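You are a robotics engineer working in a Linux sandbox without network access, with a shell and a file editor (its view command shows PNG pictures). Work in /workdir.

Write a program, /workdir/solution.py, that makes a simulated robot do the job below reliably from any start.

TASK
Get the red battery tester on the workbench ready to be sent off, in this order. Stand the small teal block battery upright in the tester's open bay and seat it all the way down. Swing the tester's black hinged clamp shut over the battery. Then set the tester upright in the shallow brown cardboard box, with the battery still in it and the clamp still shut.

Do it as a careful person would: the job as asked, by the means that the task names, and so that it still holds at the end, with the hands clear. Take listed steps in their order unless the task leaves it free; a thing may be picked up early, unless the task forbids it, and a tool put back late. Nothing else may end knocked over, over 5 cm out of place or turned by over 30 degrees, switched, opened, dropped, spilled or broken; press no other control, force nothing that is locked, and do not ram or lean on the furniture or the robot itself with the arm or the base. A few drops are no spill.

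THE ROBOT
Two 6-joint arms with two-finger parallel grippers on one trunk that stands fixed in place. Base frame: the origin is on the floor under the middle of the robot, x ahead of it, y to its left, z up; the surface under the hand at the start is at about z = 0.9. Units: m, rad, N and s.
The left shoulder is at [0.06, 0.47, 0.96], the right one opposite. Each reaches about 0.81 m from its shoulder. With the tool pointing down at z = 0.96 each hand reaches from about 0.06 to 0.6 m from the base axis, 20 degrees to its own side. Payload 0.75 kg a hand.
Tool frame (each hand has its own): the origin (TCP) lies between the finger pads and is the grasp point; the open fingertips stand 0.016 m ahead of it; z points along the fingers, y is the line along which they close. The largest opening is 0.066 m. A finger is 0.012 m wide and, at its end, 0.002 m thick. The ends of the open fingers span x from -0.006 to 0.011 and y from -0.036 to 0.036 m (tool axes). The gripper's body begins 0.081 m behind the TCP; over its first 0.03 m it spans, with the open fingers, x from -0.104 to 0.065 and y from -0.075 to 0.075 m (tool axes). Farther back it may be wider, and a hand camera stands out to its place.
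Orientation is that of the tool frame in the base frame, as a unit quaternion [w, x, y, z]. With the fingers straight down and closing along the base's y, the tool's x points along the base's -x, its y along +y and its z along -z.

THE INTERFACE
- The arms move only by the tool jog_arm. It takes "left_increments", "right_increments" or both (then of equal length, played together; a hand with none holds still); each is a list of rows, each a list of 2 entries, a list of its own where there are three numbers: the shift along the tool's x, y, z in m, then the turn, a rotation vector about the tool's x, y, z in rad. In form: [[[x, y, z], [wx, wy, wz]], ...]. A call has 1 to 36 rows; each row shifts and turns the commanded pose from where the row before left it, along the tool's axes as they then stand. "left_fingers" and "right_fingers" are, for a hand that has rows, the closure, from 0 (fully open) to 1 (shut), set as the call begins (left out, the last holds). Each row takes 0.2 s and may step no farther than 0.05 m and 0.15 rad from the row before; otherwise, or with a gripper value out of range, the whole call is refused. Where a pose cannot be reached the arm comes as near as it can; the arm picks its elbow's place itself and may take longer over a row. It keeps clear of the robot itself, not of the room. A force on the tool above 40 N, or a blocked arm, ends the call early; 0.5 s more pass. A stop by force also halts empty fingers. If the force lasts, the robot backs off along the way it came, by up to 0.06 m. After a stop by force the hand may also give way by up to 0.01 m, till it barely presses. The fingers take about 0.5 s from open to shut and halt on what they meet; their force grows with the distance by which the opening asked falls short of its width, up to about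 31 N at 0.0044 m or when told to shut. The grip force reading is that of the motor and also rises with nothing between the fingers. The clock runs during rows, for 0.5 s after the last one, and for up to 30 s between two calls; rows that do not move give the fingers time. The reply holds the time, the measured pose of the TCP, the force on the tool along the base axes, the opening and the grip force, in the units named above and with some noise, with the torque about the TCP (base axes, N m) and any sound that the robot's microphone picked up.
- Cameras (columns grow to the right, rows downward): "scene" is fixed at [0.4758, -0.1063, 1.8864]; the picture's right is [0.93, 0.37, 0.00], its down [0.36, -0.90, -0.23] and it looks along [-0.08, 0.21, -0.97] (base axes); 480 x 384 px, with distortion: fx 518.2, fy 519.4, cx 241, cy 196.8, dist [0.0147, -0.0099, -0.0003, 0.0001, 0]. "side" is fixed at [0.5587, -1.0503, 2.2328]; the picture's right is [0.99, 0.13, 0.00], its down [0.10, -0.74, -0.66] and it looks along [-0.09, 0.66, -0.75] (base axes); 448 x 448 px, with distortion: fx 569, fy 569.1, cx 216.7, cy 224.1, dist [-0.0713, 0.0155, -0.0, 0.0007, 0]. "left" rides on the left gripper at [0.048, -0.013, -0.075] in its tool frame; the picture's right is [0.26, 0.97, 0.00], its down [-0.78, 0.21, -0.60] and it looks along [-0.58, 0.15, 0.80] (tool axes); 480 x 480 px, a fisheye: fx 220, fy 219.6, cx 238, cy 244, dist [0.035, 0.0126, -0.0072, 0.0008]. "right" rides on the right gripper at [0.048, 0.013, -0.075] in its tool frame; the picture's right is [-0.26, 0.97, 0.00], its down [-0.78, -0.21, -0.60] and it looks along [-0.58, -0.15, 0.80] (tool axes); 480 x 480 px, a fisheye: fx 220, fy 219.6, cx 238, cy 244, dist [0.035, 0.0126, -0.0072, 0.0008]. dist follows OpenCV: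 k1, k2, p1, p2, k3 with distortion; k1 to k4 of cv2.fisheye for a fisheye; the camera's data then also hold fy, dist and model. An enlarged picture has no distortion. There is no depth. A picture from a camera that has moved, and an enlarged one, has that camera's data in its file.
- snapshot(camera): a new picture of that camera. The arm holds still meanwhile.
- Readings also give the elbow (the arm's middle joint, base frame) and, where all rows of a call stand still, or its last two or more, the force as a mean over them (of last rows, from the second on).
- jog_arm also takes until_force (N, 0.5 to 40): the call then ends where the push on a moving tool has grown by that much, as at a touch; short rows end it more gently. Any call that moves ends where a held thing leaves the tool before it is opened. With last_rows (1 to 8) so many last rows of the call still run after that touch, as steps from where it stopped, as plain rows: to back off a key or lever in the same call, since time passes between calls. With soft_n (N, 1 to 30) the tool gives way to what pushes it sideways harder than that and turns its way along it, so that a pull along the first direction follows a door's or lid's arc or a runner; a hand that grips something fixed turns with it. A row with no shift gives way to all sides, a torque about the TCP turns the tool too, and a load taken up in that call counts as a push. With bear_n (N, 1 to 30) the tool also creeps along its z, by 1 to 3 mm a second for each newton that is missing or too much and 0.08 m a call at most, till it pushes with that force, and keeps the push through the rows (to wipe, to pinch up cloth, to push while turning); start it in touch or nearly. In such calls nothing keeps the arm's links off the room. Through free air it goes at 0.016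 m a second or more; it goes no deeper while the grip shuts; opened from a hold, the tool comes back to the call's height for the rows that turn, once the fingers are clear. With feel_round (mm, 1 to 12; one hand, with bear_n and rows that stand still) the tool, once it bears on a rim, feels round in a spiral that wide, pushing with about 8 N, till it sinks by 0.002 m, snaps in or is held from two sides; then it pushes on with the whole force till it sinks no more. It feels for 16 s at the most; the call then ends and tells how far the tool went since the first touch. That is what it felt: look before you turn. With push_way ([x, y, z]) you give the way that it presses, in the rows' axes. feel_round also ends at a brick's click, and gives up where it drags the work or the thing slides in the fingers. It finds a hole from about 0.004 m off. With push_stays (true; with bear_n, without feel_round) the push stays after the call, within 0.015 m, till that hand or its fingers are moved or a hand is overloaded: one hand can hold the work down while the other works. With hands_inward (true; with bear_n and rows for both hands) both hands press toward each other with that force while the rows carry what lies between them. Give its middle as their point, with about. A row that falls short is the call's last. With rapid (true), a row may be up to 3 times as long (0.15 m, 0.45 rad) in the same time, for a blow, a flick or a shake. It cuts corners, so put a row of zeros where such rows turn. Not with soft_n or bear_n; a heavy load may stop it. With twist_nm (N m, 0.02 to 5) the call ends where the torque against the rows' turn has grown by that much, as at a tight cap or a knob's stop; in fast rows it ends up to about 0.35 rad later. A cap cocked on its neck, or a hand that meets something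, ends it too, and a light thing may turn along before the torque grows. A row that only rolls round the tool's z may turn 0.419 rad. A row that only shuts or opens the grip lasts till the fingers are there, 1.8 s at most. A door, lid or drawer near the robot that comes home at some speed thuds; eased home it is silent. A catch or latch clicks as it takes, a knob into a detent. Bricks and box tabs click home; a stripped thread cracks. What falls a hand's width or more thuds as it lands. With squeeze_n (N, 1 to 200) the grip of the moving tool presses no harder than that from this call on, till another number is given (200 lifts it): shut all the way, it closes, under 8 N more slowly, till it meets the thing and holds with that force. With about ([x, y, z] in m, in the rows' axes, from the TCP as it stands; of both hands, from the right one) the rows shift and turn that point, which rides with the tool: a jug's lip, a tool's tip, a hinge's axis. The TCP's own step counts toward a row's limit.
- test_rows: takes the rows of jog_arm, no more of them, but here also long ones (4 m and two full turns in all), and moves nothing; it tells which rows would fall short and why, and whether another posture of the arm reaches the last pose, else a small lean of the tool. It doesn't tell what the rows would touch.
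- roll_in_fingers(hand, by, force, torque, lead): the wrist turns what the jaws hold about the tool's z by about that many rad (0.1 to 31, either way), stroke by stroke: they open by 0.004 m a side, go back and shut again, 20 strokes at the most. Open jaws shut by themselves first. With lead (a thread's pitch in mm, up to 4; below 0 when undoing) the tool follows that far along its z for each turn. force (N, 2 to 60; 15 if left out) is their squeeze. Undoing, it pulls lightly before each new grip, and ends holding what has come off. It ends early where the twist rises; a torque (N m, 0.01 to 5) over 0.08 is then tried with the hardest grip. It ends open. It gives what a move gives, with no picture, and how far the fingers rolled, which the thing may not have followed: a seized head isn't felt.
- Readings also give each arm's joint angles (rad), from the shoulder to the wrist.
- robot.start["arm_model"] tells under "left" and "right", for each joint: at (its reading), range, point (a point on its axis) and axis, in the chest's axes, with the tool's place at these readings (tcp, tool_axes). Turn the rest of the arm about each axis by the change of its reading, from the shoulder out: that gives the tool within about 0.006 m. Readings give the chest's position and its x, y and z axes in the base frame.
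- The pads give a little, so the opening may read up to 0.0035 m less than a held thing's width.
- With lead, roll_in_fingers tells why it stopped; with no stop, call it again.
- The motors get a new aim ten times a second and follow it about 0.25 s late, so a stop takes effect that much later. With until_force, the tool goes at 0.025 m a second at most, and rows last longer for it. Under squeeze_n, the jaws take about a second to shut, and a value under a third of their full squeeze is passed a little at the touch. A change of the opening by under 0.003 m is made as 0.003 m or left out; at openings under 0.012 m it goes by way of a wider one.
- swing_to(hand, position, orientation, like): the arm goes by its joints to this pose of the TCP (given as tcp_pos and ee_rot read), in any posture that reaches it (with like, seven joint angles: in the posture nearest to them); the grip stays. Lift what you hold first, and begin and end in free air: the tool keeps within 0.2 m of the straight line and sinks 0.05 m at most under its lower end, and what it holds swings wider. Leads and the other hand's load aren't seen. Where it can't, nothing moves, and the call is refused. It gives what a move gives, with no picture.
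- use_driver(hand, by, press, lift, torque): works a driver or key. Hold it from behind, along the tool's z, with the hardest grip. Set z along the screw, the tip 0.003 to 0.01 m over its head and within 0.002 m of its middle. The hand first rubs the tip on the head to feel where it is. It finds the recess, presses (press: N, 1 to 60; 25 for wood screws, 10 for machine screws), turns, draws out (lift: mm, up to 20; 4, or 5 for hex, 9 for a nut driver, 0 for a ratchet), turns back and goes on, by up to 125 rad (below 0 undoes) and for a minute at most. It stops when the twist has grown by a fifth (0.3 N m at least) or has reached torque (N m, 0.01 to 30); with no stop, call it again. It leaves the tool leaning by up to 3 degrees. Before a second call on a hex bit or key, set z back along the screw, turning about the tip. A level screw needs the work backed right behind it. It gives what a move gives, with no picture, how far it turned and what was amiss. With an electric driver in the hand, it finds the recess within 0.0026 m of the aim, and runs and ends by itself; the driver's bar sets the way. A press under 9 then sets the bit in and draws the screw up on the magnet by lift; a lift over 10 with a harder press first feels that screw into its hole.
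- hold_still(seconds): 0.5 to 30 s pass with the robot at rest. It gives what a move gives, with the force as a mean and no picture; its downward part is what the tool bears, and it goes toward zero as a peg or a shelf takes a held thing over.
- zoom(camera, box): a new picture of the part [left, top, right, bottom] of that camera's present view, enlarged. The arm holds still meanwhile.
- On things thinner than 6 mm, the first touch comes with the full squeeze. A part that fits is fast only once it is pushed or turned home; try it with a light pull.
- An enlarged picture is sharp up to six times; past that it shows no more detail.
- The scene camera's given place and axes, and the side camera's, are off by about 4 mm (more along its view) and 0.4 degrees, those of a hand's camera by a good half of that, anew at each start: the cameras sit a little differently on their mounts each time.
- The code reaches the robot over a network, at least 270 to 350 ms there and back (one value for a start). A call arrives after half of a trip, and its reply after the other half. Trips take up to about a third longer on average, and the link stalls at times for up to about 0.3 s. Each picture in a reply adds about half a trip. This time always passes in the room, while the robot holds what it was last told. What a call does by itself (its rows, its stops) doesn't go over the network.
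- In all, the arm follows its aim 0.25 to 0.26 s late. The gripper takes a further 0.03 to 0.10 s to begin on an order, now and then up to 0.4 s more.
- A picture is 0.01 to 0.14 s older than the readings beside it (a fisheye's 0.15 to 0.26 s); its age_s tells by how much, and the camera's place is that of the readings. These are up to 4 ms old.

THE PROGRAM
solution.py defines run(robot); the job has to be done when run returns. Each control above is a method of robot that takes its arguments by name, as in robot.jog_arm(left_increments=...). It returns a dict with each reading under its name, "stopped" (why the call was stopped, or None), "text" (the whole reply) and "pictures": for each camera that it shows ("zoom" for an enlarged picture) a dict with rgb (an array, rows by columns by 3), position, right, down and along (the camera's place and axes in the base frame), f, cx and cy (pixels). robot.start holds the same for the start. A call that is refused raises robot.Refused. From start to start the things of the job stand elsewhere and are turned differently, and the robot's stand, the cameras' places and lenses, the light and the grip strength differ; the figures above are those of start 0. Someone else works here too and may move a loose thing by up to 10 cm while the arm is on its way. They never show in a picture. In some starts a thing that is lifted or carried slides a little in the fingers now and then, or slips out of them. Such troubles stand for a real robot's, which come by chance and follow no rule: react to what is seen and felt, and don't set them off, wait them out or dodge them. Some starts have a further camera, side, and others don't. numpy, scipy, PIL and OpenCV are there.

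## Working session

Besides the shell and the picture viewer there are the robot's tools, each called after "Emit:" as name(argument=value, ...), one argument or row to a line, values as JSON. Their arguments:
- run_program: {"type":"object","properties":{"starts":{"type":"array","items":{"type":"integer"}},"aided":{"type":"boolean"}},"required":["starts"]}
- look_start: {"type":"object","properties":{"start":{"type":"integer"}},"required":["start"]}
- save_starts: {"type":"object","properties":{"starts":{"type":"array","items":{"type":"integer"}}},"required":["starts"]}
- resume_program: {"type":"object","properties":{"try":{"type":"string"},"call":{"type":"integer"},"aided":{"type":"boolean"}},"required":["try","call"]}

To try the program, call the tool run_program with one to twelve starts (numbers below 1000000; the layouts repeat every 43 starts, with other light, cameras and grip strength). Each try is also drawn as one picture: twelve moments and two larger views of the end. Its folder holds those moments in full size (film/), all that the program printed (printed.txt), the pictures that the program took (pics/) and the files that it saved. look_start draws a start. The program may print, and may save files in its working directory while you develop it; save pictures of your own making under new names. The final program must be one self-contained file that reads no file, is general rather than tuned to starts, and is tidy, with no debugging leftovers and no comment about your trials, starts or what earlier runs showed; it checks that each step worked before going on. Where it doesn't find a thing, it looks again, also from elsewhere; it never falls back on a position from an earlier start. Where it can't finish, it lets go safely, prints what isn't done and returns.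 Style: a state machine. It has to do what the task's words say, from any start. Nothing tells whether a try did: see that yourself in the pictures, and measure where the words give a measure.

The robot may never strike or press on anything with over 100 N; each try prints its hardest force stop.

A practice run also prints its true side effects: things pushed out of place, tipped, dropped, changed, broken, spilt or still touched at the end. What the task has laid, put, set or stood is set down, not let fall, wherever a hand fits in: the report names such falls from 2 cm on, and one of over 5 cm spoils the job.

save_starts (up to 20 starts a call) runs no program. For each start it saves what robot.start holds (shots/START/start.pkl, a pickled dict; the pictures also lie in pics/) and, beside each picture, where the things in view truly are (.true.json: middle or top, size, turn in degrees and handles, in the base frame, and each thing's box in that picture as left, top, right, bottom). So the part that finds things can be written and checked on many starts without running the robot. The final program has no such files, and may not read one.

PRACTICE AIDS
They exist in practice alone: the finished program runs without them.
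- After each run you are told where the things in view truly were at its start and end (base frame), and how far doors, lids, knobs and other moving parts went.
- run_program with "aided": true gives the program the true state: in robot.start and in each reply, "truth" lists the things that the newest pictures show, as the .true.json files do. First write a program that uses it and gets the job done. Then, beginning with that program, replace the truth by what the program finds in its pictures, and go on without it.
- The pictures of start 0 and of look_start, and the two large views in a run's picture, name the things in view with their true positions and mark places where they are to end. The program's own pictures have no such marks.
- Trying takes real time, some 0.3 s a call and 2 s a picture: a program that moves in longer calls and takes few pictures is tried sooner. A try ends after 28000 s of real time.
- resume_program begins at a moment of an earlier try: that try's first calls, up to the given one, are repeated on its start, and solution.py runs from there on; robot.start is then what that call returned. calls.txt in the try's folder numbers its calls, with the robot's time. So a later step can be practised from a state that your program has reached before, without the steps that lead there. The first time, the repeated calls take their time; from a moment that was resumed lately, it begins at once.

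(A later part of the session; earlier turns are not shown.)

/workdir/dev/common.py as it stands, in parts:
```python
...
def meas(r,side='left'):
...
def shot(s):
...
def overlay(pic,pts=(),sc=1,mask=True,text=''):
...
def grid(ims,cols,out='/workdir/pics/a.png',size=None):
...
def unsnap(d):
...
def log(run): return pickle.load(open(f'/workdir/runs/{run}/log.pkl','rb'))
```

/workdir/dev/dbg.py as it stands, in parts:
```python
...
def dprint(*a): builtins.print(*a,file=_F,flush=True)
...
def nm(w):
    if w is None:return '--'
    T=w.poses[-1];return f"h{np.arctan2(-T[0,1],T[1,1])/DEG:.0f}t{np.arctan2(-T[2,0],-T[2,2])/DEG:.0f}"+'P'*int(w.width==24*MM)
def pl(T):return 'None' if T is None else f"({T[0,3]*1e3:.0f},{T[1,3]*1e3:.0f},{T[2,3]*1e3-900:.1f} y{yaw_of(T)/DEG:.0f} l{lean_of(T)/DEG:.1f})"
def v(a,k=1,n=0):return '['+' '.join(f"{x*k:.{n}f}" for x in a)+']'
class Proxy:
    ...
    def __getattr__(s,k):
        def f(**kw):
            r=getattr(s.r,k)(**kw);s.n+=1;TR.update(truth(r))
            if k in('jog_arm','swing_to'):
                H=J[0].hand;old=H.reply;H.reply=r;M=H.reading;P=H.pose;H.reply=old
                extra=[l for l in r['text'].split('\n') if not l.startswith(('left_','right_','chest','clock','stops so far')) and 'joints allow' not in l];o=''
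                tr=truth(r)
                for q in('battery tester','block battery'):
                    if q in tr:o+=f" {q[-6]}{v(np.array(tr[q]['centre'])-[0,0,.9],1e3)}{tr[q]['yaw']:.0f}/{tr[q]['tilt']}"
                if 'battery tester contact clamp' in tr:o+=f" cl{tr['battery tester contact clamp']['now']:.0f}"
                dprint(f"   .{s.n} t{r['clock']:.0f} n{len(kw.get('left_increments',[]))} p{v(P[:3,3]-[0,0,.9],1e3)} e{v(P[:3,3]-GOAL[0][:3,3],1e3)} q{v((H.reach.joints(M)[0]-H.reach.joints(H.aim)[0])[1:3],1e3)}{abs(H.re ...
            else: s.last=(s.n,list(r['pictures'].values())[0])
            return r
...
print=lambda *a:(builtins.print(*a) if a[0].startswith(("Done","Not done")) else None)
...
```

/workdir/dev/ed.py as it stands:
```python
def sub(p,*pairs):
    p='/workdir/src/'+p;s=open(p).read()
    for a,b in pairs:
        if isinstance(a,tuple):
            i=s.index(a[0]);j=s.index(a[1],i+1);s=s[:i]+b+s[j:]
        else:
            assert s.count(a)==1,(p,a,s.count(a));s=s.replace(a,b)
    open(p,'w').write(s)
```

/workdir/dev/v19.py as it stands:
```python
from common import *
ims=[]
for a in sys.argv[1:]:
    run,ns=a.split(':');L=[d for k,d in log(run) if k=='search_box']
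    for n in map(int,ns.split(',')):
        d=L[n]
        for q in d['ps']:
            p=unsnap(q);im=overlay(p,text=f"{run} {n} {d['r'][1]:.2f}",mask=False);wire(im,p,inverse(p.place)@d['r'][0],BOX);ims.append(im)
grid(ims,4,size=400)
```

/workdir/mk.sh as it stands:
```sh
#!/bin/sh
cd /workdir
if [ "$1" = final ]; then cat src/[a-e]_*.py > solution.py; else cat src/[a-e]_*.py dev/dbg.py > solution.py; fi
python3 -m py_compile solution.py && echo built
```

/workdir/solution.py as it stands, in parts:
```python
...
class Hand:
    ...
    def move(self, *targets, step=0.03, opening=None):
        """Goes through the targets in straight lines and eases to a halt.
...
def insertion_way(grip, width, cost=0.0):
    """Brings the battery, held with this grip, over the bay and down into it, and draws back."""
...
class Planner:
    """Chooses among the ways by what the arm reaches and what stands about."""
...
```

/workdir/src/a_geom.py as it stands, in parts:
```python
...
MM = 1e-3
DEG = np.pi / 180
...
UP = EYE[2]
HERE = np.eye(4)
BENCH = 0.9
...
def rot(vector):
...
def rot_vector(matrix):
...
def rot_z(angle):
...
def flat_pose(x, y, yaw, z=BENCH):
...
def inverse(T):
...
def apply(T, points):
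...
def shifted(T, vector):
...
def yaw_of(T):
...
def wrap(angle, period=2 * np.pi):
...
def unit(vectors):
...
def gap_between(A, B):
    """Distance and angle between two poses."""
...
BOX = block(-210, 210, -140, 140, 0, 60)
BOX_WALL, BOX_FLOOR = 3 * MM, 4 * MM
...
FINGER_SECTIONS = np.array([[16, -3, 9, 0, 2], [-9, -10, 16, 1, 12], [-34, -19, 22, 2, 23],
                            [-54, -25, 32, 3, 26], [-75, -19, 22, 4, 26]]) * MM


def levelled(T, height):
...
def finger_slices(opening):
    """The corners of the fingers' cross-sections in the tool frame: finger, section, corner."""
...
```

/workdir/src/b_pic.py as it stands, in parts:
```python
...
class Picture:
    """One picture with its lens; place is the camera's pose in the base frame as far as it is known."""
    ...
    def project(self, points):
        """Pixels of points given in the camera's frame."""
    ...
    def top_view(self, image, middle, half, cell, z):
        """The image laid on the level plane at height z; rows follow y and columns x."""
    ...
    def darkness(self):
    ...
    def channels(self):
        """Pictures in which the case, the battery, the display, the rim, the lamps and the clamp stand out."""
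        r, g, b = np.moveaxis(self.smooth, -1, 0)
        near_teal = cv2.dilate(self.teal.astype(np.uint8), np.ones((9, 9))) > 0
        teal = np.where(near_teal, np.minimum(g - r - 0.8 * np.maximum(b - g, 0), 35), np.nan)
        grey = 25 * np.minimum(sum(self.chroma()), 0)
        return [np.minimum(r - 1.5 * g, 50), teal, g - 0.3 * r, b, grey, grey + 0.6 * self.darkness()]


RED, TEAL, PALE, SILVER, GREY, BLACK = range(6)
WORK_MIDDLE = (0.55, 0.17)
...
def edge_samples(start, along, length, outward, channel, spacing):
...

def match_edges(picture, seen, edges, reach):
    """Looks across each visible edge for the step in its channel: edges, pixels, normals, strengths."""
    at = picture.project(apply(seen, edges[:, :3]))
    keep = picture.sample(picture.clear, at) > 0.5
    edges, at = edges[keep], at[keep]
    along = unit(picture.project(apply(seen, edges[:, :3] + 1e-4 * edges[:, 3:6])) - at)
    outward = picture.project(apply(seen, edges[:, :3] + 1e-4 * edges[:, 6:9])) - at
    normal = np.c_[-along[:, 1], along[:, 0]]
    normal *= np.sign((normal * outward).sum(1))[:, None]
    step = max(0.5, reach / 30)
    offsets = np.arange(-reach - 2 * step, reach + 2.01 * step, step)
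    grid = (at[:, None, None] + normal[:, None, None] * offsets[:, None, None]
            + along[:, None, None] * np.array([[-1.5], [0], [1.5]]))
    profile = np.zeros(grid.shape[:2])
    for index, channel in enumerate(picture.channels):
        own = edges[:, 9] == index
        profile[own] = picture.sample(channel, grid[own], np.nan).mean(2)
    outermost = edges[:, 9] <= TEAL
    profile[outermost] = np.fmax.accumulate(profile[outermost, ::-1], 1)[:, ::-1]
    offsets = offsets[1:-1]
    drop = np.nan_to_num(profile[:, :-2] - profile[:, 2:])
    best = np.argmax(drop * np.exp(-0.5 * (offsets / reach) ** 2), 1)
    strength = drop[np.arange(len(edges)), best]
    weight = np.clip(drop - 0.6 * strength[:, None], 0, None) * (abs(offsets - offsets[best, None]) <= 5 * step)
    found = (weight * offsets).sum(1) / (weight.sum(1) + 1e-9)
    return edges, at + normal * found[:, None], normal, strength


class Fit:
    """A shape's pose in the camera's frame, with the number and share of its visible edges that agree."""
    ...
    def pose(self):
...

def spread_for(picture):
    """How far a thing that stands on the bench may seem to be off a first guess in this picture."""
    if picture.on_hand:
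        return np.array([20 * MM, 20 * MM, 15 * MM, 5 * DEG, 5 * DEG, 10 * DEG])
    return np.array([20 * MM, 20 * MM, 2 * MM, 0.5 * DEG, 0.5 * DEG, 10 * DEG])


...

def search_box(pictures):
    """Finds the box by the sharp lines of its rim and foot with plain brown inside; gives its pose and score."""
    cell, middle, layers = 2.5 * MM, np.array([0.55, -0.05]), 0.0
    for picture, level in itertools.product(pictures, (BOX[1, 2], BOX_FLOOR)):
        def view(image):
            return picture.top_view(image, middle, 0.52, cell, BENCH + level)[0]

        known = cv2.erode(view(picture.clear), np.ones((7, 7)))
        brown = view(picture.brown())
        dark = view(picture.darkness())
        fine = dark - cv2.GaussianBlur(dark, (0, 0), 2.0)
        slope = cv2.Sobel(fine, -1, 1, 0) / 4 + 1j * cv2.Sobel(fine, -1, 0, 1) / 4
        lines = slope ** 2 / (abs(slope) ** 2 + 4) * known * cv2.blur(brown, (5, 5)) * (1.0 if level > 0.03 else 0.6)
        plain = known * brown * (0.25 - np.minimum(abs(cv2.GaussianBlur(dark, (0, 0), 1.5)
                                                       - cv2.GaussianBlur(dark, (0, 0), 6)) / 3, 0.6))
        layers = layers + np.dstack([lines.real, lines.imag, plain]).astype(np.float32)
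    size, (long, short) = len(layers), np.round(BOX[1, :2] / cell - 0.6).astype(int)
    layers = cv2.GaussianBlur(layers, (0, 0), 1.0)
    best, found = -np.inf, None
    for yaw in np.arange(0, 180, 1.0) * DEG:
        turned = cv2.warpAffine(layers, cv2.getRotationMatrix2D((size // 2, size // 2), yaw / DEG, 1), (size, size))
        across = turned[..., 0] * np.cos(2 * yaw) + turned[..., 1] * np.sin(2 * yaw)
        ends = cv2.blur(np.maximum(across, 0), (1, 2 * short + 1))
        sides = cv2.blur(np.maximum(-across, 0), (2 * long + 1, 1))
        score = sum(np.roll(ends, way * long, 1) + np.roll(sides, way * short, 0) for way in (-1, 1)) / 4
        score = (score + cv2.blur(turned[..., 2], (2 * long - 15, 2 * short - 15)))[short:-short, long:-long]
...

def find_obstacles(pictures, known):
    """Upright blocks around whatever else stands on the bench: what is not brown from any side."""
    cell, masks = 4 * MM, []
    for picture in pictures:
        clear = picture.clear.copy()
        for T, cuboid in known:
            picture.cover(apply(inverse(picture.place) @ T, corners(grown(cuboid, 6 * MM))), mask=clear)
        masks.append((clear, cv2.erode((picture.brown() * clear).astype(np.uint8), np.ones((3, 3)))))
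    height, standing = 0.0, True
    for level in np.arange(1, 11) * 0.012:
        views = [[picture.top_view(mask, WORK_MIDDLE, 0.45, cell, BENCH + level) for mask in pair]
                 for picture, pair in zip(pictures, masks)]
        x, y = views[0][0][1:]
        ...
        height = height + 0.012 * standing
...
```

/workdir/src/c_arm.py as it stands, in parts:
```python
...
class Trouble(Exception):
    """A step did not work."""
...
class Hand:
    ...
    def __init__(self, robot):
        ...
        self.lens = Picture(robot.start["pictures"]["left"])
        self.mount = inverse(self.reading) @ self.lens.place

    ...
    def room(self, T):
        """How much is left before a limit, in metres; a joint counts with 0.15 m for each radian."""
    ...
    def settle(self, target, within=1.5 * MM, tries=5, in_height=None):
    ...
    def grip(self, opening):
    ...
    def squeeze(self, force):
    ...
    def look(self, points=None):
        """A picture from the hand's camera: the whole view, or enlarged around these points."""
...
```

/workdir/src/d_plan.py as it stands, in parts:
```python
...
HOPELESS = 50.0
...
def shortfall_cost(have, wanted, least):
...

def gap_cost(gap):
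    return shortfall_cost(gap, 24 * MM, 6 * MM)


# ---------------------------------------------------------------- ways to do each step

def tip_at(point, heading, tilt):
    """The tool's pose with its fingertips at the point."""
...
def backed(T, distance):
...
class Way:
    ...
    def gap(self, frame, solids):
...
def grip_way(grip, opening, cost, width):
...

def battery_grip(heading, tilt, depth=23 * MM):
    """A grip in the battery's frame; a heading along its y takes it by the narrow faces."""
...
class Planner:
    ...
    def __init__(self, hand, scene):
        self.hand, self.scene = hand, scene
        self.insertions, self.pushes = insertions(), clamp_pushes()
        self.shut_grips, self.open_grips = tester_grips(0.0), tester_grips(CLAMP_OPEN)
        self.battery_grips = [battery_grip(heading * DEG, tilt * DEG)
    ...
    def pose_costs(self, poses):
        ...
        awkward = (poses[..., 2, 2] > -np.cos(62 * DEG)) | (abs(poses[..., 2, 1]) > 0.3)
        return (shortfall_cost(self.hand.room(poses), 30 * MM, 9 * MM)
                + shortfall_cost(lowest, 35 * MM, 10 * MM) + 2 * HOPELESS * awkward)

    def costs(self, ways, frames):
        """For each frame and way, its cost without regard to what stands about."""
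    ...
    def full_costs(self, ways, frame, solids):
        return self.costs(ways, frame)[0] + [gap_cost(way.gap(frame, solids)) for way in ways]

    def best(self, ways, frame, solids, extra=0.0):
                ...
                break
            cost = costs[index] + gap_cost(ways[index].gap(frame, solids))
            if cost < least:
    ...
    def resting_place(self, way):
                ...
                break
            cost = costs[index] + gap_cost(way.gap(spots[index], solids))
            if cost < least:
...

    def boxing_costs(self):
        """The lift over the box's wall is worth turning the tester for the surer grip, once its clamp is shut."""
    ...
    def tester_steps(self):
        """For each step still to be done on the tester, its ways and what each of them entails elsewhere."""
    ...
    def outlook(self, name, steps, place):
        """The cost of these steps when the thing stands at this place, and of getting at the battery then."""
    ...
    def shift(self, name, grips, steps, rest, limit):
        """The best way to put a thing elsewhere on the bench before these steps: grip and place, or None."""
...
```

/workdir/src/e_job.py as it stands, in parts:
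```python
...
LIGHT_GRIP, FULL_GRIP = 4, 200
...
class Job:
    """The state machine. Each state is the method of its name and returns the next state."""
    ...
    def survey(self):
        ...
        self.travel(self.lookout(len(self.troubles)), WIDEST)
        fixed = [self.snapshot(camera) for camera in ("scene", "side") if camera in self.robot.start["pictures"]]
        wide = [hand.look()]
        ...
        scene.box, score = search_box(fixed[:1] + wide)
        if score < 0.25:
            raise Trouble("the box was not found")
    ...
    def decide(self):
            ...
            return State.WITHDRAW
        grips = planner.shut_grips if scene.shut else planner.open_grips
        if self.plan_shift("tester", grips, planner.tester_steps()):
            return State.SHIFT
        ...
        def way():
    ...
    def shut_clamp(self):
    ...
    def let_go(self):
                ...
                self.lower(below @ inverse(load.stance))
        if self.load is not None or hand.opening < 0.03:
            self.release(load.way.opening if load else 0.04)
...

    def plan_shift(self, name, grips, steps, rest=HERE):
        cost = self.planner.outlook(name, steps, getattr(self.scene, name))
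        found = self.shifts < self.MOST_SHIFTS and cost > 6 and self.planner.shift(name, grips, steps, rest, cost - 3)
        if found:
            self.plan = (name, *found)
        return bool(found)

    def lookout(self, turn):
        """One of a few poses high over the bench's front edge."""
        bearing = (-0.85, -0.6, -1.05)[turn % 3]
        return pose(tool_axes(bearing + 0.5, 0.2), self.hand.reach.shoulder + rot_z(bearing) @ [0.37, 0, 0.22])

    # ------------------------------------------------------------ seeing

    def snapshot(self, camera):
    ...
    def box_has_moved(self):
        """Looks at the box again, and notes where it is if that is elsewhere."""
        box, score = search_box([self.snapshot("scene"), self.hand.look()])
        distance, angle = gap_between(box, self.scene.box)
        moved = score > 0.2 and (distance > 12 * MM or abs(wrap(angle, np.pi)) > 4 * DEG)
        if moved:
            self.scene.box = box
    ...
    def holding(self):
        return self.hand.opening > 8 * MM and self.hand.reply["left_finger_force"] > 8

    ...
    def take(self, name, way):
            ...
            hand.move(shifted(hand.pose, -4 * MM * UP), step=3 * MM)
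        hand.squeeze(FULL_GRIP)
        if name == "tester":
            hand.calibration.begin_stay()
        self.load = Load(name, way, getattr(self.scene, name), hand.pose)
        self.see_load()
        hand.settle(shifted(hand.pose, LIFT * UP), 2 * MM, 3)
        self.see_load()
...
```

```bash
cd /workdir/dev && ls ../shots | wc -l && cat > v20.py <<'EOF'
from common import *
ims=[]
for s in (0,1,12,15,17,18):
    st,T=shot(s);p=Picture(st['pictures']['left']);m=inverse(meas(st))@p.place
    F=apply(inverse(m),finger_slices(st['left_opening']))
    p.rgb=255*(p.rgb/255)**.6
    im=overlay(p,[F[:,:2].reshape(-1,3)],sc=3,mask=False)
    u=p.project(F[:,0].mean(1))
    row=np.hstack([im[int(a[1]*3)-60:int(a[1]*3)+150,int(a[0]*3)-110:int(a[0]*3)+110] for a in u]);cv2.putText(row,str(s),(3,14),0,.5,(255,255,255));ims.append(row)
    print(s,m[:3,3]*1e3,rot_vector(m[:3,:3])/DEG,p.focus,p.centre,st['left_opening'])
grid(ims,3)
EOF
python3 v20.py
```

```text
43
0 [ 48.5471 -13.8039 -74.4229] [-31.2455 -23.8584  72.5083] [220.  219.6] [238. 244.] 0.066
1 [ 46.7204 -13.6953 -74.6325] [-31.1065 -23.8306  72.3585] [220.  219.6] [238. 244.] 0.0659
12 [ 48.2963 -11.3527 -74.3855] [-31.2114 -24.0475  72.3279] [220.  219.6] [238. 244.] 0.066
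15 [ 48.2747 -10.9988 -74.5061] [-31.2557 -23.9519  72.2753] [220.  219.6] [238. 244.] 0.066
17 [ 48.947  -13.053  -74.3873] [-31.2427 -24.0119  72.4367] [220.  219.6] [238. 244.] 0.0661
18 [ 49.0167 -13.753  -73.9907] [-31.179  -23.9693  72.5057] [220.  219.6] [238. 244.] 0.066
```

View /workdir/pics/a.png

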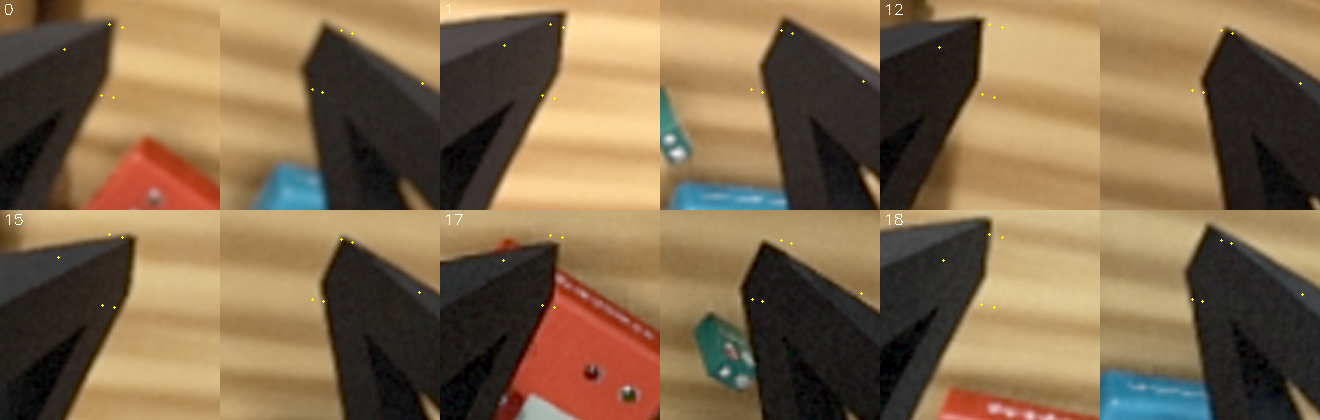

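```bash
cd /workdir/dev && cat > cal6.py <<'EOF'
from common import *
def fedges(O,opening):
    rows=[]
    for side in(-1,1):
        line=(O+[0,opening/2,0])*[1,side,1]
        for k,(a,b) in enumerate(zip(line,line[1:])):
            L=np.linalg.norm(b-a);d=(b-a)/L
            rows.append(edge_samples(a+d*1.5*MM,d,L-3*MM,[[1,0,.5],[0,0,1],[-1,0,.5]][k],6,[2,.8,2][k]*MM))
    return np.vstack(rows)
P=[]
for s in range(43):
    st,T=shot(s);p=Picture(st['pictures']['left']);p.channels.append(-.5*p.smooth[...,0]);P.append((p,inverse(inverse(meas(st))@p.place)))
O=np.array([[16,12,-9],[9,1,16],[-2,0,16],[-10,1,-9]])*MM
sp=np.r_[[2.3*MM]*3,[.23*DEG]*3];piv=np.array([48,-13,-75])*MM
for it in range(5):
    F=[Fit(p,s0,lambda eye:fedges(O,.066),sp,(9,7,5,3,2,2),piv) for p,s0 in P]
    M=[match_edges(f.picture,f.seen,fedges(O,.066),2.5) for f in F]
    def mv(s0,x):return s0@pose(rot(x[3:]),x[:3]+piv-rot(x[3:])@piv)
    X=np.array([np.r_[apply(inverse(s0)@f.seen,piv)-piv,rot_vector((inverse(s0)@f.seen)[:3,:3])] for f,(p,s0) in zip(F,P)])
    # edge samples as fixed fractions
    E0=fedges(O,.066);fr=[];i=0
    for side in(-1,1):
        line=(O+[0,.033,0])*[1,side,1]
        for k,(a,b) in enumerate(zip(line,line[1:])):
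            L=np.linalg.norm(b-a);n=max(2,int((L-3*MM)/([2,.8,2][k]*MM)))
            fr+=[(side,k,np.linalg.norm(E0[i+j,:3]-a)/L) for j in range(n)];i+=n
    fr=np.array(fr);kk=fr[:,1].astype(int)
    def model(v):
        Q=O.copy();Q[:,:2]+=v[:8].reshape(4,2);Q[1:3,2]+=v[8:10];return Q
    def res(v):
        Q=model(v);pts=((Q[kk]*(1-fr[:,2:])+Q[kk+1]*fr[:,2:])+[0,.033,0])*np.c_[np.ones(len(fr)),fr[:,0],np.ones(len(fr))];r=[v[:10]/(5*MM)]
        for n,((p,s0),(e,f,nr,stg)) in enumerate(zip(P,M)):
            x=v[10+6*n:16+6*n];r.append(x/sp)
            r.append(((p.project(apply(mv(s0,x),pts))-f)*nr).sum(1)*(stg>2.5)/.8)
        return np.concatenate(r)
    r=least_squares(res,np.r_[np.zeros(10),X.ravel()],x_scale=np.r_[[MM]*10,np.tile(sp,43)],loss='soft_l1',max_nfev=6)
    O=model(r.x);X=r.x[10:].reshape(-1,6)
    print(np.round(O*1e3,2).tolist(),'share',np.round(np.sort([f.share for f in F])[[0,1,2,21]],2),'rms',r.fun.std(),'mean',X.mean(0)[:3]*1e3,'sd',X.std(0)[:3]*1e3,X.std(0)[3:]/DEG)
for s in(1,12,13,15,16,17,18,20,22,23,24,25):print(s,X[s,:3]*1e3)
EOF
python3 cal6.py; cd ..; for s in 022_start12 022_start13 022_start15 022_start16 023_start17 023_start18 023_start20 023_start22 023_start23 023_start24 023_start25; do echo $s $(awk '/== BOX_TESTER/,0' runs/$s/dbg.txt | grep -m1 'tip in load'); done
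```

```text
[[14.58, 12.33, -9.0], [9.46, 0.3, 16.31], [-0.91, 0.02, 16.27], [-9.5, 1.73, -9.0]] share [0.26 0.32 0.32 0.42] rms 0.8528157624734447 mean [-0.4618 -0.4206 -0.0489] sd [1.8916 1.2063 2.0573] [0.0326 0.0277 0.0702]
[[14.18, 11.03, -9.0], [8.9, 0.08, 16.79], [-0.97, -0.26, 15.95], [-9.3, 1.86, -9.0]] share [0.58 0.59 0.64 0.77] rms 0.3587714183994501 mean [ 0.0638 -0.4497 -0.0152] sd [2.0672 1.2998 2.3843] [0.0667 0.0388 0.1461]
[[14.23, 10.86, -9.0], [8.96, 0.02, 16.6], [-0.83, -0.36, 15.69], [-9.09, 1.74, -9.0]] share [0.76 0.81 0.85 0.98] rms 0.33846487528347974 mean [ 0.0679 -0.4773  0.0014] sd [2.0718 1.2979 2.4033] [0.0645 0.0371 0.1483]
[[14.26, 10.75, -9.0], [9.02, -0.03, 16.46], [-0.76, -0.41, 15.55], [-8.97, 1.68, -9.0]] share [0.77 0.81 0.85 0.98] rms 0.3375372684434319 mean [ 0.0665 -0.495   0.0032] sd [2.0686 1.2964 2.3996] [0.0644 0.0368 0.1482]
[[14.27, 10.73, -9.0], [9.06, -0.06, 16.38], [-0.71, -0.43, 15.47], [-8.89, 1.64, -9.0]] share [0.77 0.81 0.84 0.98] rms 0.3384231751181753 mean [ 0.065  -0.5053  0.0043] sd [2.0678 1.295  2.3966] [0.0647 0.0366 0.149 ]
1 [ 1.9621 -0.1727  0.9863]
12 [ 3.0397 -1.6209 -4.5462]
13 [ 3.1428 -1.1614 -2.1867]
15 [-0.568   1.402   2.8377]
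16 [ 1.0886 -0.1854 -4.1125]
17 [-2.2081 -1.2866  3.0773]
18 [ 1.804  -2.3518  1.9185]
20 [ 2.1047 -0.9277 -1.1256]
22 [-1.8163 -2.5704  2.973 ]
23 [ 3.9506 -1.9965  0.6683]
24 [ 1.5135 -1.1987 -3.1297]
25 [ 2.0615 -0.5458 -2.3072]
022_start12 tip in load [35.4 42.6 48.0] turn [0 0 1]
022_start13 tip in load [35.2 41.2 46.9] turn [1 -1 1]
022_start15 tip in load [32.5 41.5 48.9] turn [1 -1 1]
022_start16 tip in load [34.0 41.0 46.5] turn [0 -0 1]
023_start17 tip in load [34.9 42.0 49.6] turn [2 1 1]
023_start18 tip in load [36.4 41.1 48.6] turn [-1 0 2]
023_start20 tip in load [34.7 41.9 47.3] turn [3 -0 1]
023_start22 tip in load [36.2 44.0 47.5] turn [1 0 -2]
023_start23 tip in load [35.8 43.3 49.4] turn [0 -0 1]
023_start24 tip in load [34.9 42.1 45.9] turn [0 -0 1]
023_start25 tip in load [34.3 42.7 48.4] turn [0 -0 0]
```

```bash
cd /workdir/dev && cat > /tmp/e.py <<'EOF'
from ed import sub
sub('a_geom.py',
("""                            [-54, -25, 32, 3, 26], [-75, -19, 22, 4, 26]]) * MM
""","""                            [-54, -25, 32, 3, 26], [-75, -19, 22, 4, 26]]) * MM
FINGER_OUTLINE = np.array([[14.3, 10.7, -9], [9.1, -0.1, 16.4], [-0.7, -0.4, 15.5], [-8.9, 1.6, -9]]) * MM
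"""))
sub('b_pic.py',
('''        """Pictures in which the case, the battery, the display, the rim, the lamps and the clamp stand out."""''',
 '''        """Pictures in which the case, battery, display, rim, lamps, clamp and fingers stand out."""'''),
("grey, grey + 0.6 * self.darkness()]","grey, grey + 0.6 * self.darkness(), -r / 2]"),
("RED, TEAL, PALE, SILVER, GREY, BLACK = range(6)","RED, TEAL, PALE, SILVER, GREY, BLACK, DARK = range(7)"),
("""def match_edges(picture""",'''def finger_edges(opening):
    """The fingertips' outline as the hand's camera sees it, in the tool's frame."""
    rows = []
    for side in (-1, 1):
        line = (FINGER_OUTLINE + [0, opening / 2, 0]) * [1, side, 1]
        for a, b, outward, spacing in zip(line, line[1:], ([1, 0, 0.5], UP, [-1, 0, 0.5]), (2, 0.8, 2)):
            rows.append(edge_samples(a + 1.5 * MM * unit(b - a), unit(b - a), np.linalg.norm(b - a) - 3 * MM,
                                     outward, DARK, spacing * MM))
    return np.vstack(rows)


def match_edges(picture'''),
("""def spread_for(picture):""",'''def fit_mount(picture, mount, opening):
    """Corrects the camera's given place on the hand by where it sees the fingertips."""
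    fit = Fit(picture, inverse(mount), lambda eye: finger_edges(opening), np.repeat([2.3 * MM, 0.23 * DEG], 3),
              (12, 9, 7, 5, 3, 2, 2), mount[:3, 3])
    return inverse(fit.seen) if fit.share > 0.55 else mount


def spread_for(picture):'''))
sub('c_arm.py',("self.mount = inverse(self.reading) @ self.lens.place","self.mount = fit_mount(self.lens, inverse(self.reading) @ self.lens.place, self.opening)"))
sub('d_plan.py',
('''def gap_cost(gap):
    return shortfall_cost(gap, 24 * MM, 6 * MM)


''',''),
("def battery_grip(heading",'''def wall_grips():
    """Grips on a wall of the empty bay, for a tester that stands too close to something for any other."""
    front = [(34 + way * (tilt - 19) / 3, 11, 90 - 90 * way, tilt) for way in (1, -1) for tilt in range(25, 46, 5)]
    sides = [(x, 25 + tilt / 6, 90, tilt) for x in (16, 52) for tilt in range(10, 26, 5)]
    return [grip_way(tip_at(np.array([x, y, 35 + 6 * np.sin(tilt * DEG)]) * MM, heading * DEG, tilt * DEG),
                     20 * MM, 8.0, 4.2 * MM) for x, y, heading, tilt in front + sides]


def battery_grip(heading'''),
("""        self.hand, self.scene = hand, scene
""","""        self.hand, self.scene = hand, scene
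        self.least_gap, self.least_room = 6 * MM, 9 * MM
"""),
("shortfall_cost(self.hand.room(poses), 30 * MM, 9 * MM)","shortfall_cost(self.hand.room(poses), 30 * MM, self.least_room)"),
("""    def costs(self, ways, frames):""","""    def gap_cost(self, way, frame, solids):
        return shortfall_cost(way.gap(frame, solids), 24 * MM, self.least_gap)

    def costs(self, ways, frames):"""),
("[gap_cost(way.gap(frame, solids)) for way in ways]","[self.gap_cost(way, frame, solids) for way in ways]"),
("gap_cost(ways[index].gap(frame, solids))","self.gap_cost(ways[index], frame, solids)"),
("gap_cost(way.gap(spots[index], solids))","self.gap_cost(way, spots[index], solids)"),
("""    def boxing_costs(self):""","""    def shifting_grips(self):
        if self.scene.shut:
            return self.shut_grips
        return self.open_grips + ([] if self.scene.loaded else wall_grips())

    def boxing_costs(self):"""),
)
sub('e_job.py',
("""        grips = planner.shut_grips if scene.shut else planner.open_grips
        if self.plan_shift("tester", grips, planner.tester_steps()):""","""        if self.plan_shift("tester", planner.shifting_grips(), planner.tester_steps()):"""),
(("    def plan_shift(","    def lookout("),'''    def plan_shift(self, name, grips, steps, rest=HERE):
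        """Plans a shift if it eases these steps; where nothing can be done, the margins are narrowed once."""
        planner = self.planner
        cost = planner.outlook(name, steps, getattr(self.scene, name))
        found = self.shifts < self.MOST_SHIFTS and cost > 6 and planner.shift(name, grips, steps, rest, cost - 3)
        if found:
            self.plan = (name, *found)
        elif cost >= HOPELESS and planner.least_gap:
            planner.least_gap, planner.least_room = 0.0, 5 * MM
            raise Trouble(f"the {name} is hard to get at")
        return bool(found)

'''),
("if self.load is not None or hand.opening < 0.03:","if self.load is not None or self.holding():"),
("self.hand.opening > 8 * MM and","self.hand.opening > 2 * MM and"),
("""        hand.squeeze(FULL_GRIP)
""","""        hand.squeeze(FULL_GRIP)
        if name == "tester" and hand.opening > way.width + 5 * MM:
            hand.grip(way.opening)
            hand.settle(backed(hand.pose, 3.5 * MM), MM)
            hand.squeeze(FULL_GRIP)
"""),
("if score < 0.25:","if score < 0.2:"),
)
EOF
python3 - < /tmp/e.py; cd ..; ./mk.sh; cd dev; cat > t13.py <<'EOF'
from common import *
o=[]
for s in range(43):
    st,T=shot(s);p=Picture(st['pictures']['left']);m=inverse(meas(st))@p.place;o.append((m[:3,3]-fit_mount(p,m,st['left_opening'])[:3,3])*1e3)
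o=np.array(o);print(o[[1,12,13,15,17]],o.std(0),(abs(o).sum(1)==0).sum())
for r in sorted(glob.glob('/workdir/runs/02[0-3]*')):
    x=''
    for k,d in log(r[14:]):
        if k=='search_box':
            t=d['ps'][0]['truth'].get('ornament box_top')
            if t:x+=f" {len(d['ps'])}:{d['r'][1]:.2f}/{np.linalg.norm(d['r'][0][:2,3]-t['top'][:2])*1e3:.0f}"
    print(r[14:],x[:130])
EOF
python3 t13.py
```

```text
built
[[ 2.0109 -0.2074  0.7663]
 [ 2.8468 -1.6486 -4.1474]
 [ 2.7596 -1.4382 -2.2227]
 [-0.4582  1.3664  2.6217]
 [-2.1438 -1.2511  2.9015]] [1.9951 1.2954 2.1592] 0
020_start1  3:0.30/11 4:0.30/14 3:0.31/7 4:0.29/7 3:0.39/13 4:0.30/13 3:0.35/12 4:0.29/13 3:0.33/12 4:0.27/15 3:0.33/13 4:0.28/13 3:0.34/13 4
020_start9  3:0.33/5 4:0.35/5 3:0.29/5 4:0.30/8 3:0.28/5 4:0.26/6 2:0.26/9 3:0.30/5 4:0.27/26
021_start12  3:0.48/6 4:0.47/8 2:0.32/8
022_start12  3:0.49/8 4:0.47/8 2:0.31/8
022_start13  3:0.35/5 4:0.37/5 2:0.17/21
022_start15  3:0.44/8 4:0.44/6 2:0.26/6
022_start16  3:0.45/9 4:0.46/9 2:0.24/11
023_start17  3:0.44/8 4:0.41/5 3:0.36/8 4:0.39/5 2:0.24/8
023_start18  3:0.32/11 4:0.35/11 2:0.09/11
023_start19  3:0.48/5 4:0.46/5 3:0.39/11 4:0.39/5 3:0.45/6 4:0.45/5 3:0.49/5 4:0.49/5 3:0.41/11 4:0.41/5 3:0.47/6 4:0.46/6 3:0.50/5 4:0.47/5 3
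023_start20  3:0.31/8 4:0.35/8 3:0.19/6 4:0.25/9 3:0.31/6 4:0.33/4 2:0.20/8
023_start22  3:0.37/9 4:0.35/7 2:0.13/96
023_start23  3:0.29/2 4:0.31/6 2:0.12/360
023_start24  3:0.34/7 4:0.37/2 2:0.18/4
023_start25  3:0.44/5 4:0.44/5 3:0.23/12 4:0.21/42 3:0.32/15 4:0.30/20 2:0.18/12
```

```bash
cd /workdir/dev && python3 v19.py 023_start22:2 023_start23:2 023_start18:2 022_start13:2
```

```text
(no output)
```

View /workdir/pics/a.png

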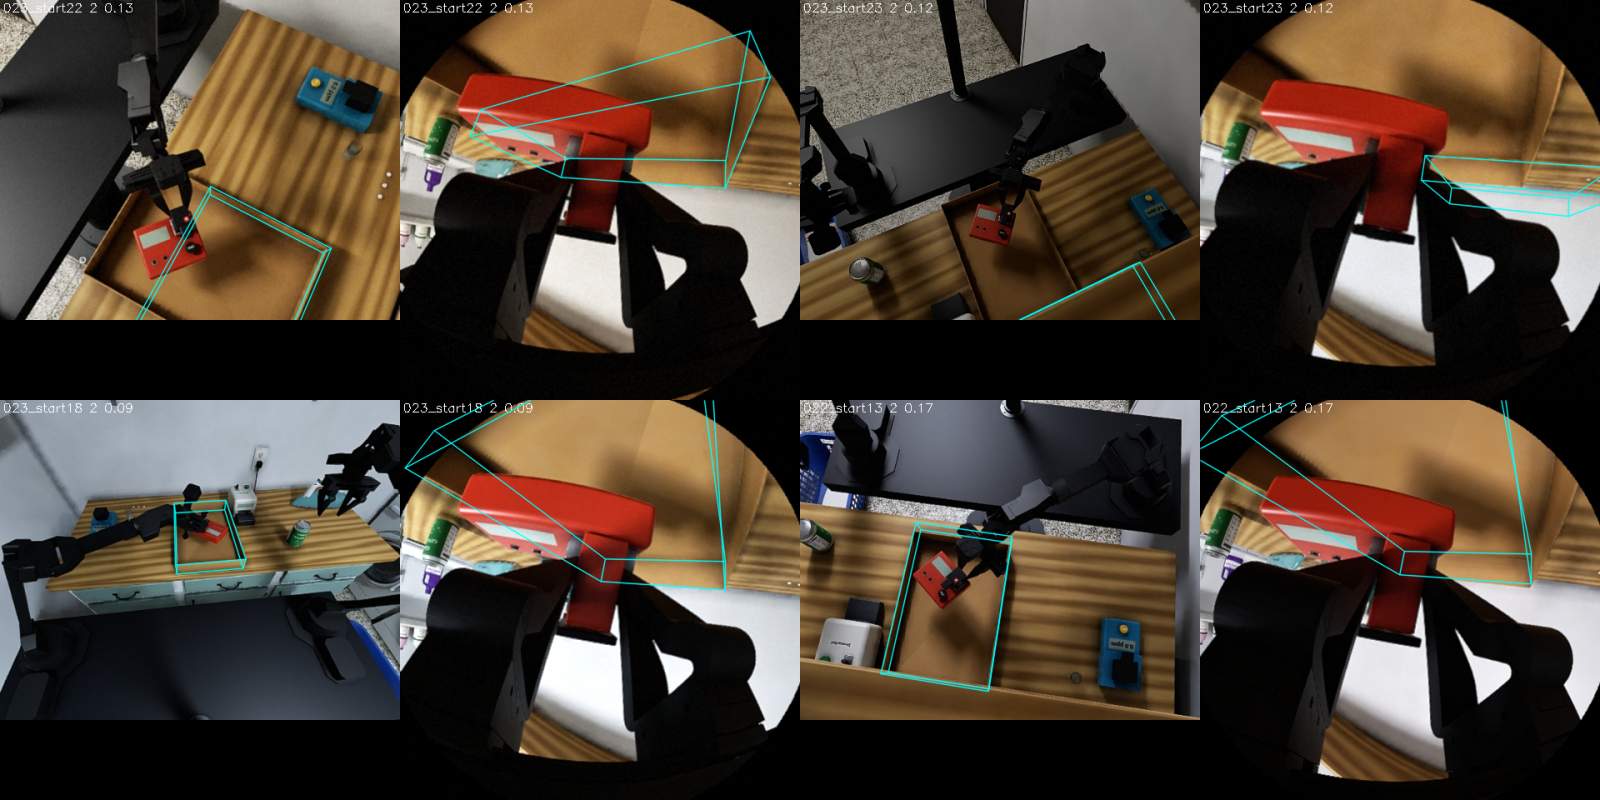

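```bash
cd /workdir/dev && cat > t14.py <<'EOF'
from common import *
def layers_of(pictures,mode):
    cell, middle, layers = 2.5 * MM, np.array([0.55, -0.05]), 0.0
    for picture, level in itertools.product(pictures, (BOX[1, 2], BOX_FLOOR)):
        def view(image): return picture.top_view(image, middle, 0.52, cell, BENCH + level)[0]
        known = cv2.erode(view(picture.clear), np.ones((7, 7)))
        brown = view(picture.brown())
        dark = view(picture.darkness())
        fine = dark - cv2.GaussianBlur(dark, (0, 0), 2.0)
        slope = cv2.Sobel(fine, -1, 1, 0) / 4 + 1j * cv2.Sobel(fine, -1, 0, 1) / 4
        lines = slope ** 2 / (abs(slope) ** 2 + 4) * known * cv2.blur(brown, (5, 5)) * (1.0 if level > 0.03 else 0.6)
        rough = abs(cv2.GaussianBlur(dark, (0, 0), 1.5) - cv2.GaussianBlur(dark, (0, 0), 6))
        if mode==0: plain = known * brown * (0.25 - np.minimum(rough / 3, 0.6))
        elif mode==1: plain = 0*rough
        elif mode==2: plain = known * (cv2.GaussianBlur(brown,(0,0),6)>.95) * (0.25 - np.minimum(rough / 3, 0.6))
        elif mode==3: plain = known * (cv2.GaussianBlur(brown,(0,0),6)>.95) * (0.25 - np.minimum(rough / 3, 0.6))*.4
        layers = layers + np.dstack([lines.real, lines.imag, plain]).astype(np.float32)
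    return cv2.GaussianBlur(layers, (0, 0), 1.0)/len(pictures)
def margins(pictures,t,mode):
    layers=layers_of(pictures,mode);cell, middle=2.5*MM,np.array([.55,-.05])
    size, (long, short) = len(layers), np.round(BOX[1, :2] / cell - 0.6).astype(int);good=bad=-1
    for yaw in (t['yaw']+np.arange(-16,17,1.))*DEG:
        turned = cv2.warpAffine(layers, cv2.getRotationMatrix2D((size // 2, size // 2), yaw / DEG, 1), (size, size))
        across = turned[..., 0] * np.cos(2 * yaw) + turned[..., 1] * np.sin(2 * yaw)
        ends = cv2.blur(np.maximum(across, 0), (1, 2 * short + 1));sides = cv2.blur(np.maximum(-across, 0), (2 * long + 1, 1))
        score = sum(np.roll(ends, way * long, 1) + np.roll(sides, way * short, 0) for way in (-1, 1)) / 4+ cv2.blur(turned[..., 2], (2 * long - 15, 2 * short - 15))
        c=rot_z(yaw)[:2,:2].T@(np.array(t['top'][:2])-middle)/cell+size//2;X,Y=np.meshgrid(np.arange(size),np.arange(size));d=np.hypot(X-c[0],Y-c[1])*cell
        good=max(good,score[d<.014].max());bad=max(bad,score[(d>.025)&(d<.12)].max())
    return good,bad
for r in sorted(glob.glob('/workdir/runs/02[0-3]*')):
    for k,d in log(r[14:]):
        if k=='search_box' and len(d['ps'])==2:
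            t=d['ps'][0]['truth'].get('ornament box_top');ps=[unsnap(q) for q in d['ps']]
            print(r[14:],' | '.join(' '.join('%.2f/%.2f'%margins(pp,t,m) for m in range(4)) for pp in(ps,ps[:1])))
EOF
python3 t14.py
```

```text
020_start1 0.20/0.14 0.38/0.32 0.30/0.24 0.35/0.29 | 0.47/0.34 0.67/0.54 0.59/0.46 0.64/0.51
020_start9 0.26/0.16 0.38/0.28 0.36/0.26 0.37/0.27 | 0.50/0.37 0.62/0.48 0.61/0.48 0.61/0.48
021_start12 0.32/0.13 0.48/0.30 0.41/0.23 0.45/0.27 | 0.66/0.40 0.84/0.56 0.75/0.49 0.81/0.53
022_start12 0.31/0.13 0.50/0.30 0.41/0.22 0.47/0.27 | 0.64/0.39 0.85/0.58 0.74/0.48 0.81/0.54
022_start13 0.14/0.14 0.33/0.33 0.25/0.25 0.30/0.30 | 0.38/0.38 0.60/0.61 0.50/0.51 0.56/0.57
022_start15 0.26/0.10 0.44/0.29 0.36/0.19 0.41/0.25 | 0.57/0.29 0.78/0.49 0.68/0.40 0.74/0.45
022_start16 0.24/0.11 0.43/0.31 0.37/0.24 0.40/0.28 | 0.57/0.35 0.81/0.57 0.73/0.47 0.78/0.53
023_start17 0.24/0.10 0.41/0.27 0.35/0.21 0.39/0.25 | 0.53/0.31 0.72/0.51 0.65/0.43 0.70/0.47
023_start18 0.09/0.06 0.25/0.21 0.19/0.16 0.23/0.19 | 0.24/0.14 0.41/0.34 0.34/0.25 0.38/0.30
023_start20 0.20/0.13 0.33/0.26 0.31/0.23 0.32/0.25 | 0.41/0.25 0.55/0.37 0.54/0.37 0.54/0.37
023_start22 0.12/0.03 0.32/0.22 0.24/0.12 0.29/0.18 | 0.29/0.13 0.55/0.39 0.44/0.26 0.51/0.34
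023_start23 0.11/0.05 0.31/0.24 0.23/0.16 0.28/0.21 | 0.30/0.16 0.54/0.40 0.43/0.31 0.49/0.36
023_start24 0.18/0.07 0.38/0.28 0.30/0.20 0.35/0.25 | 0.44/0.27 0.69/0.51 0.59/0.41 0.65/0.47
023_start25 0.18/0.08 0.37/0.27 0.32/0.20 0.35/0.24 | 0.47/0.25 0.76/0.49 0.68/0.42 0.73/0.46
```

```bash
cd /workdir/dev && cat > /tmp/e.py <<'EOF'
from ed import sub
sub('b_pic.py',
('''def search_box(pictures):
    """Finds the box by the sharp lines of its rim and foot with plain brown inside; gives its pose and score."""
''','''def search_box(pictures, last=None):
    """Finds the box by the sharp lines of its rim and foot with plain brown inside; gives its pose and score.

    Given its last pose, the search keeps to the neighbourhood, and another place has to match plainly better.
    """
'''),
(("    layers = cv2.GaussianBlur(layers, (0, 0), 1.0)","def find_obstacles"),'''    layers = cv2.GaussianBlur(layers, (0, 0), 1.0) / len(pictures)
    grid = (np.dstack(np.meshgrid(np.arange(long, size - long), np.arange(short, size - short))) - size // 2) * cell
    best, found = -np.inf, None
    for yaw in np.arange(180) * DEG if last is None else yaw_of(last) + np.arange(-16, 17) * DEG:
        turned = cv2.warpAffine(layers, cv2.getRotationMatrix2D((size // 2, size // 2), yaw / DEG, 1), (size, size))
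        across = turned[..., 0] * np.cos(2 * yaw) + turned[..., 1] * np.sin(2 * yaw)
        ends = cv2.blur(np.maximum(across, 0), (1, 2 * short + 1))
        sides = cv2.blur(np.maximum(-across, 0), (2 * long + 1, 1))
        score = sum(np.roll(ends, way * long, 1) + np.roll(sides, way * short, 0) for way in (-1, 1)) / 4
        score = (score + cv2.blur(turned[..., 2], (2 * long - 15, 2 * short - 15)))[short:-short, long:-long]
        spots = middle + grid.reshape(-1, 2) @ rot_z(yaw)[:2, :2].T
        score = score.ravel()
        if last is not None:
            score -= np.interp(np.linalg.norm(spots - last[:2, 3], axis=1), (0.015, 0.02, 0.12, 0.13), (0, 0.06, 0.06, 1))
        if score.max() > best:
            best, found = score.max(), flat_pose(*spots[score.argmax()], yaw)
    return found, best


'''))
sub('e_job.py',
("""        box, score = search_box([self.snapshot("scene"), self.hand.look()])
        distance, angle = gap_between(box, self.scene.box)
        moved = score > 0.2 and (distance > 12 * MM or abs(wrap(angle, np.pi)) > 4 * DEG)
""","""        box, score = search_box([self.snapshot("scene")], self.scene.box)
        distance, angle = gap_between(box, self.scene.box)
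        moved = score > 0.15 and (distance > 0.02 or angle > 6 * DEG)
"""))
EOF
python3 - < /tmp/e.py; cd ..; ./mk.sh; cd dev; cat > t15.py <<'EOF'
from common import *
rng=np.random.default_rng(0)
for r in sorted(glob.glob('/workdir/runs/02[0-3]*')):
    last=None
    for k,d in log(r[14:]):
        if k=='search_box':
            if len(d['ps'])==2:
                ps=[unsnap(d['ps'][0])];b,s=search_box(ps,last);o=f"{s:.2f} {gap_between(b,last)[0]*1e3:.0f} {gap_between(b,last)[1]/DEG:.0f} | moved:"
                for a in (0,1.57,3.14,4.7,.8):
                    b,s=search_box(ps,shifted(last@pose(rot_z(rng.uniform(-.1,.1))),.07*rot_z(a)[:,0]));o+=f" {gap_between(b,last)[0]*1e3:.0f}"
                print(r[14:],o)
            else:last=d['r'][0];dd=d
t0=time.time();print(search_box([unsnap(q) for q in dd['ps']])[1],dd['r'][1],time.time()-t0)
EOF
python3 t15.py
```

```text
built
020_start1 0.47 3 1 | moved: 3 3 3 3 3
020_start9 0.50 3 0 | moved: 3 2 3 2 3
021_start12 0.66 0 0 | moved: 0 0 0 0 0
022_start12 0.64 0 0 | moved: 0 0 0 0 0
022_start13 0.37 25 1 | moved: 25 25 25 25 25
022_start15 0.57 3 0 | moved: 3 3 2 2 3
022_start16 0.57 3 0 | moved: 4 2 2 4 4
023_start17 0.53 4 0 | moved: 3 3 4 4 4
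023_start18 0.24 0 0 | moved: 2 0 0 0 1
023_start20 0.41 5 0 | moved: 5 5 5 5 5
023_start22 0.29 3 0 | moved: 3 3 3 2 3
023_start23 0.30 1 1 | moved: 1 2 2 1 1
023_start24 0.44 5 1 | moved: 6 5 5 6 6
023_start25 0.41 33 2 | moved: 33 33 33 33 33
0.29672935475613244 0.29672935475613244 1.1421313285827637
```

```bash
cd /workdir/dev && cat > /tmp/e.py <<'EOF'
from ed import sub
sub('b_pic.py',("""            score -= np.interp(np.linalg.norm(spots - last[:2, 3], axis=1), (0.015, 0.02, 0.12, 0.13), (0, 0.06, 0.06, 1))
""","""            away = np.linalg.norm(spots - last[:2, 3], axis=1)
            score -= 0.06 * (away > 0.03) + (away > 0.13)
"""))
sub('e_job.py',("(distance > 0.02 or angle > 6 * DEG)","(distance > 0.03 or angle > 6 * DEG)"))
EOF
python3 - < /tmp/e.py
cat > force_pinch.py <<'EOF'

_sg=Planner.shifting_grips
def _sg2(s):
    if s.scene.loaded or s.scene.shut or J[0].shifts:return _sg(s)
    W=wall_grips()
    for w in W:w.cost=0
    return W
Planner.shifting_grips=_sg2
EOF
cat > force_clamp.py <<'EOF'

_tb=Job.take_battery
def _tb2(s):
    if not hasattr(s,'forced'):
        s.forced=1;dprint('!!! FORCED shut');return s.shut_clamp()
    return _tb(s)
Job.take_battery=_tb2
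EOF
cat > force_drop.py <<'EOF'

_sb=Job.seat_battery
def _sb2(s):
    if not hasattr(s,'forced'):
        s.forced=1;dprint('!!! FORCED drop');h=s.hand
        goal=s.scene.tester@insertion_way(inverse(s.load.held),s.load.way.width).poses[0]
        rng=np.random.default_rng(int(s.scene.tester[0,3]*1e6));f=rng.choice([0,.4,1.])
        P=h.pose;P[2,3]=goal[2,3];h.move(P,step=.02)
        if f:
            path=h.reach.path(P,goal,.01,.05);h.move(path[int(f*(len(path)-1))],step=.02)
        h.move(h.pose@pose(rot([0,rng.uniform(-.15,.15),0])));h.grip(.036);h.squeeze(FULL_GRIP)
    return _sb(s)
Job.seat_battery=_sb2
EOF
cd ..; cat > mk.sh <<'EOF'
#!/bin/sh
cd /workdir
if [ "$1" = final ]; then cat src/[a-e]_*.py > solution.py; else cat src/[a-e]_*.py dev/dbg.py ${1:+dev/force_$1.py} > solution.py; fi
python3 -m py_compile solution.py && echo built
EOF
sed -i "s/'P'\*int(w.width==24\*MM)/'P'*int(w.width==24*MM)+'W'*int(0<w.width<5*MM)/; s/if not l.startswith(('left_','right_','chest','clock','stops so far'))/if not l.startswith(('left_','right_','chest','clock','stops so far','head pan'))/" dev/dbg.py; ./mk.sh pinch
```

```text
built
```

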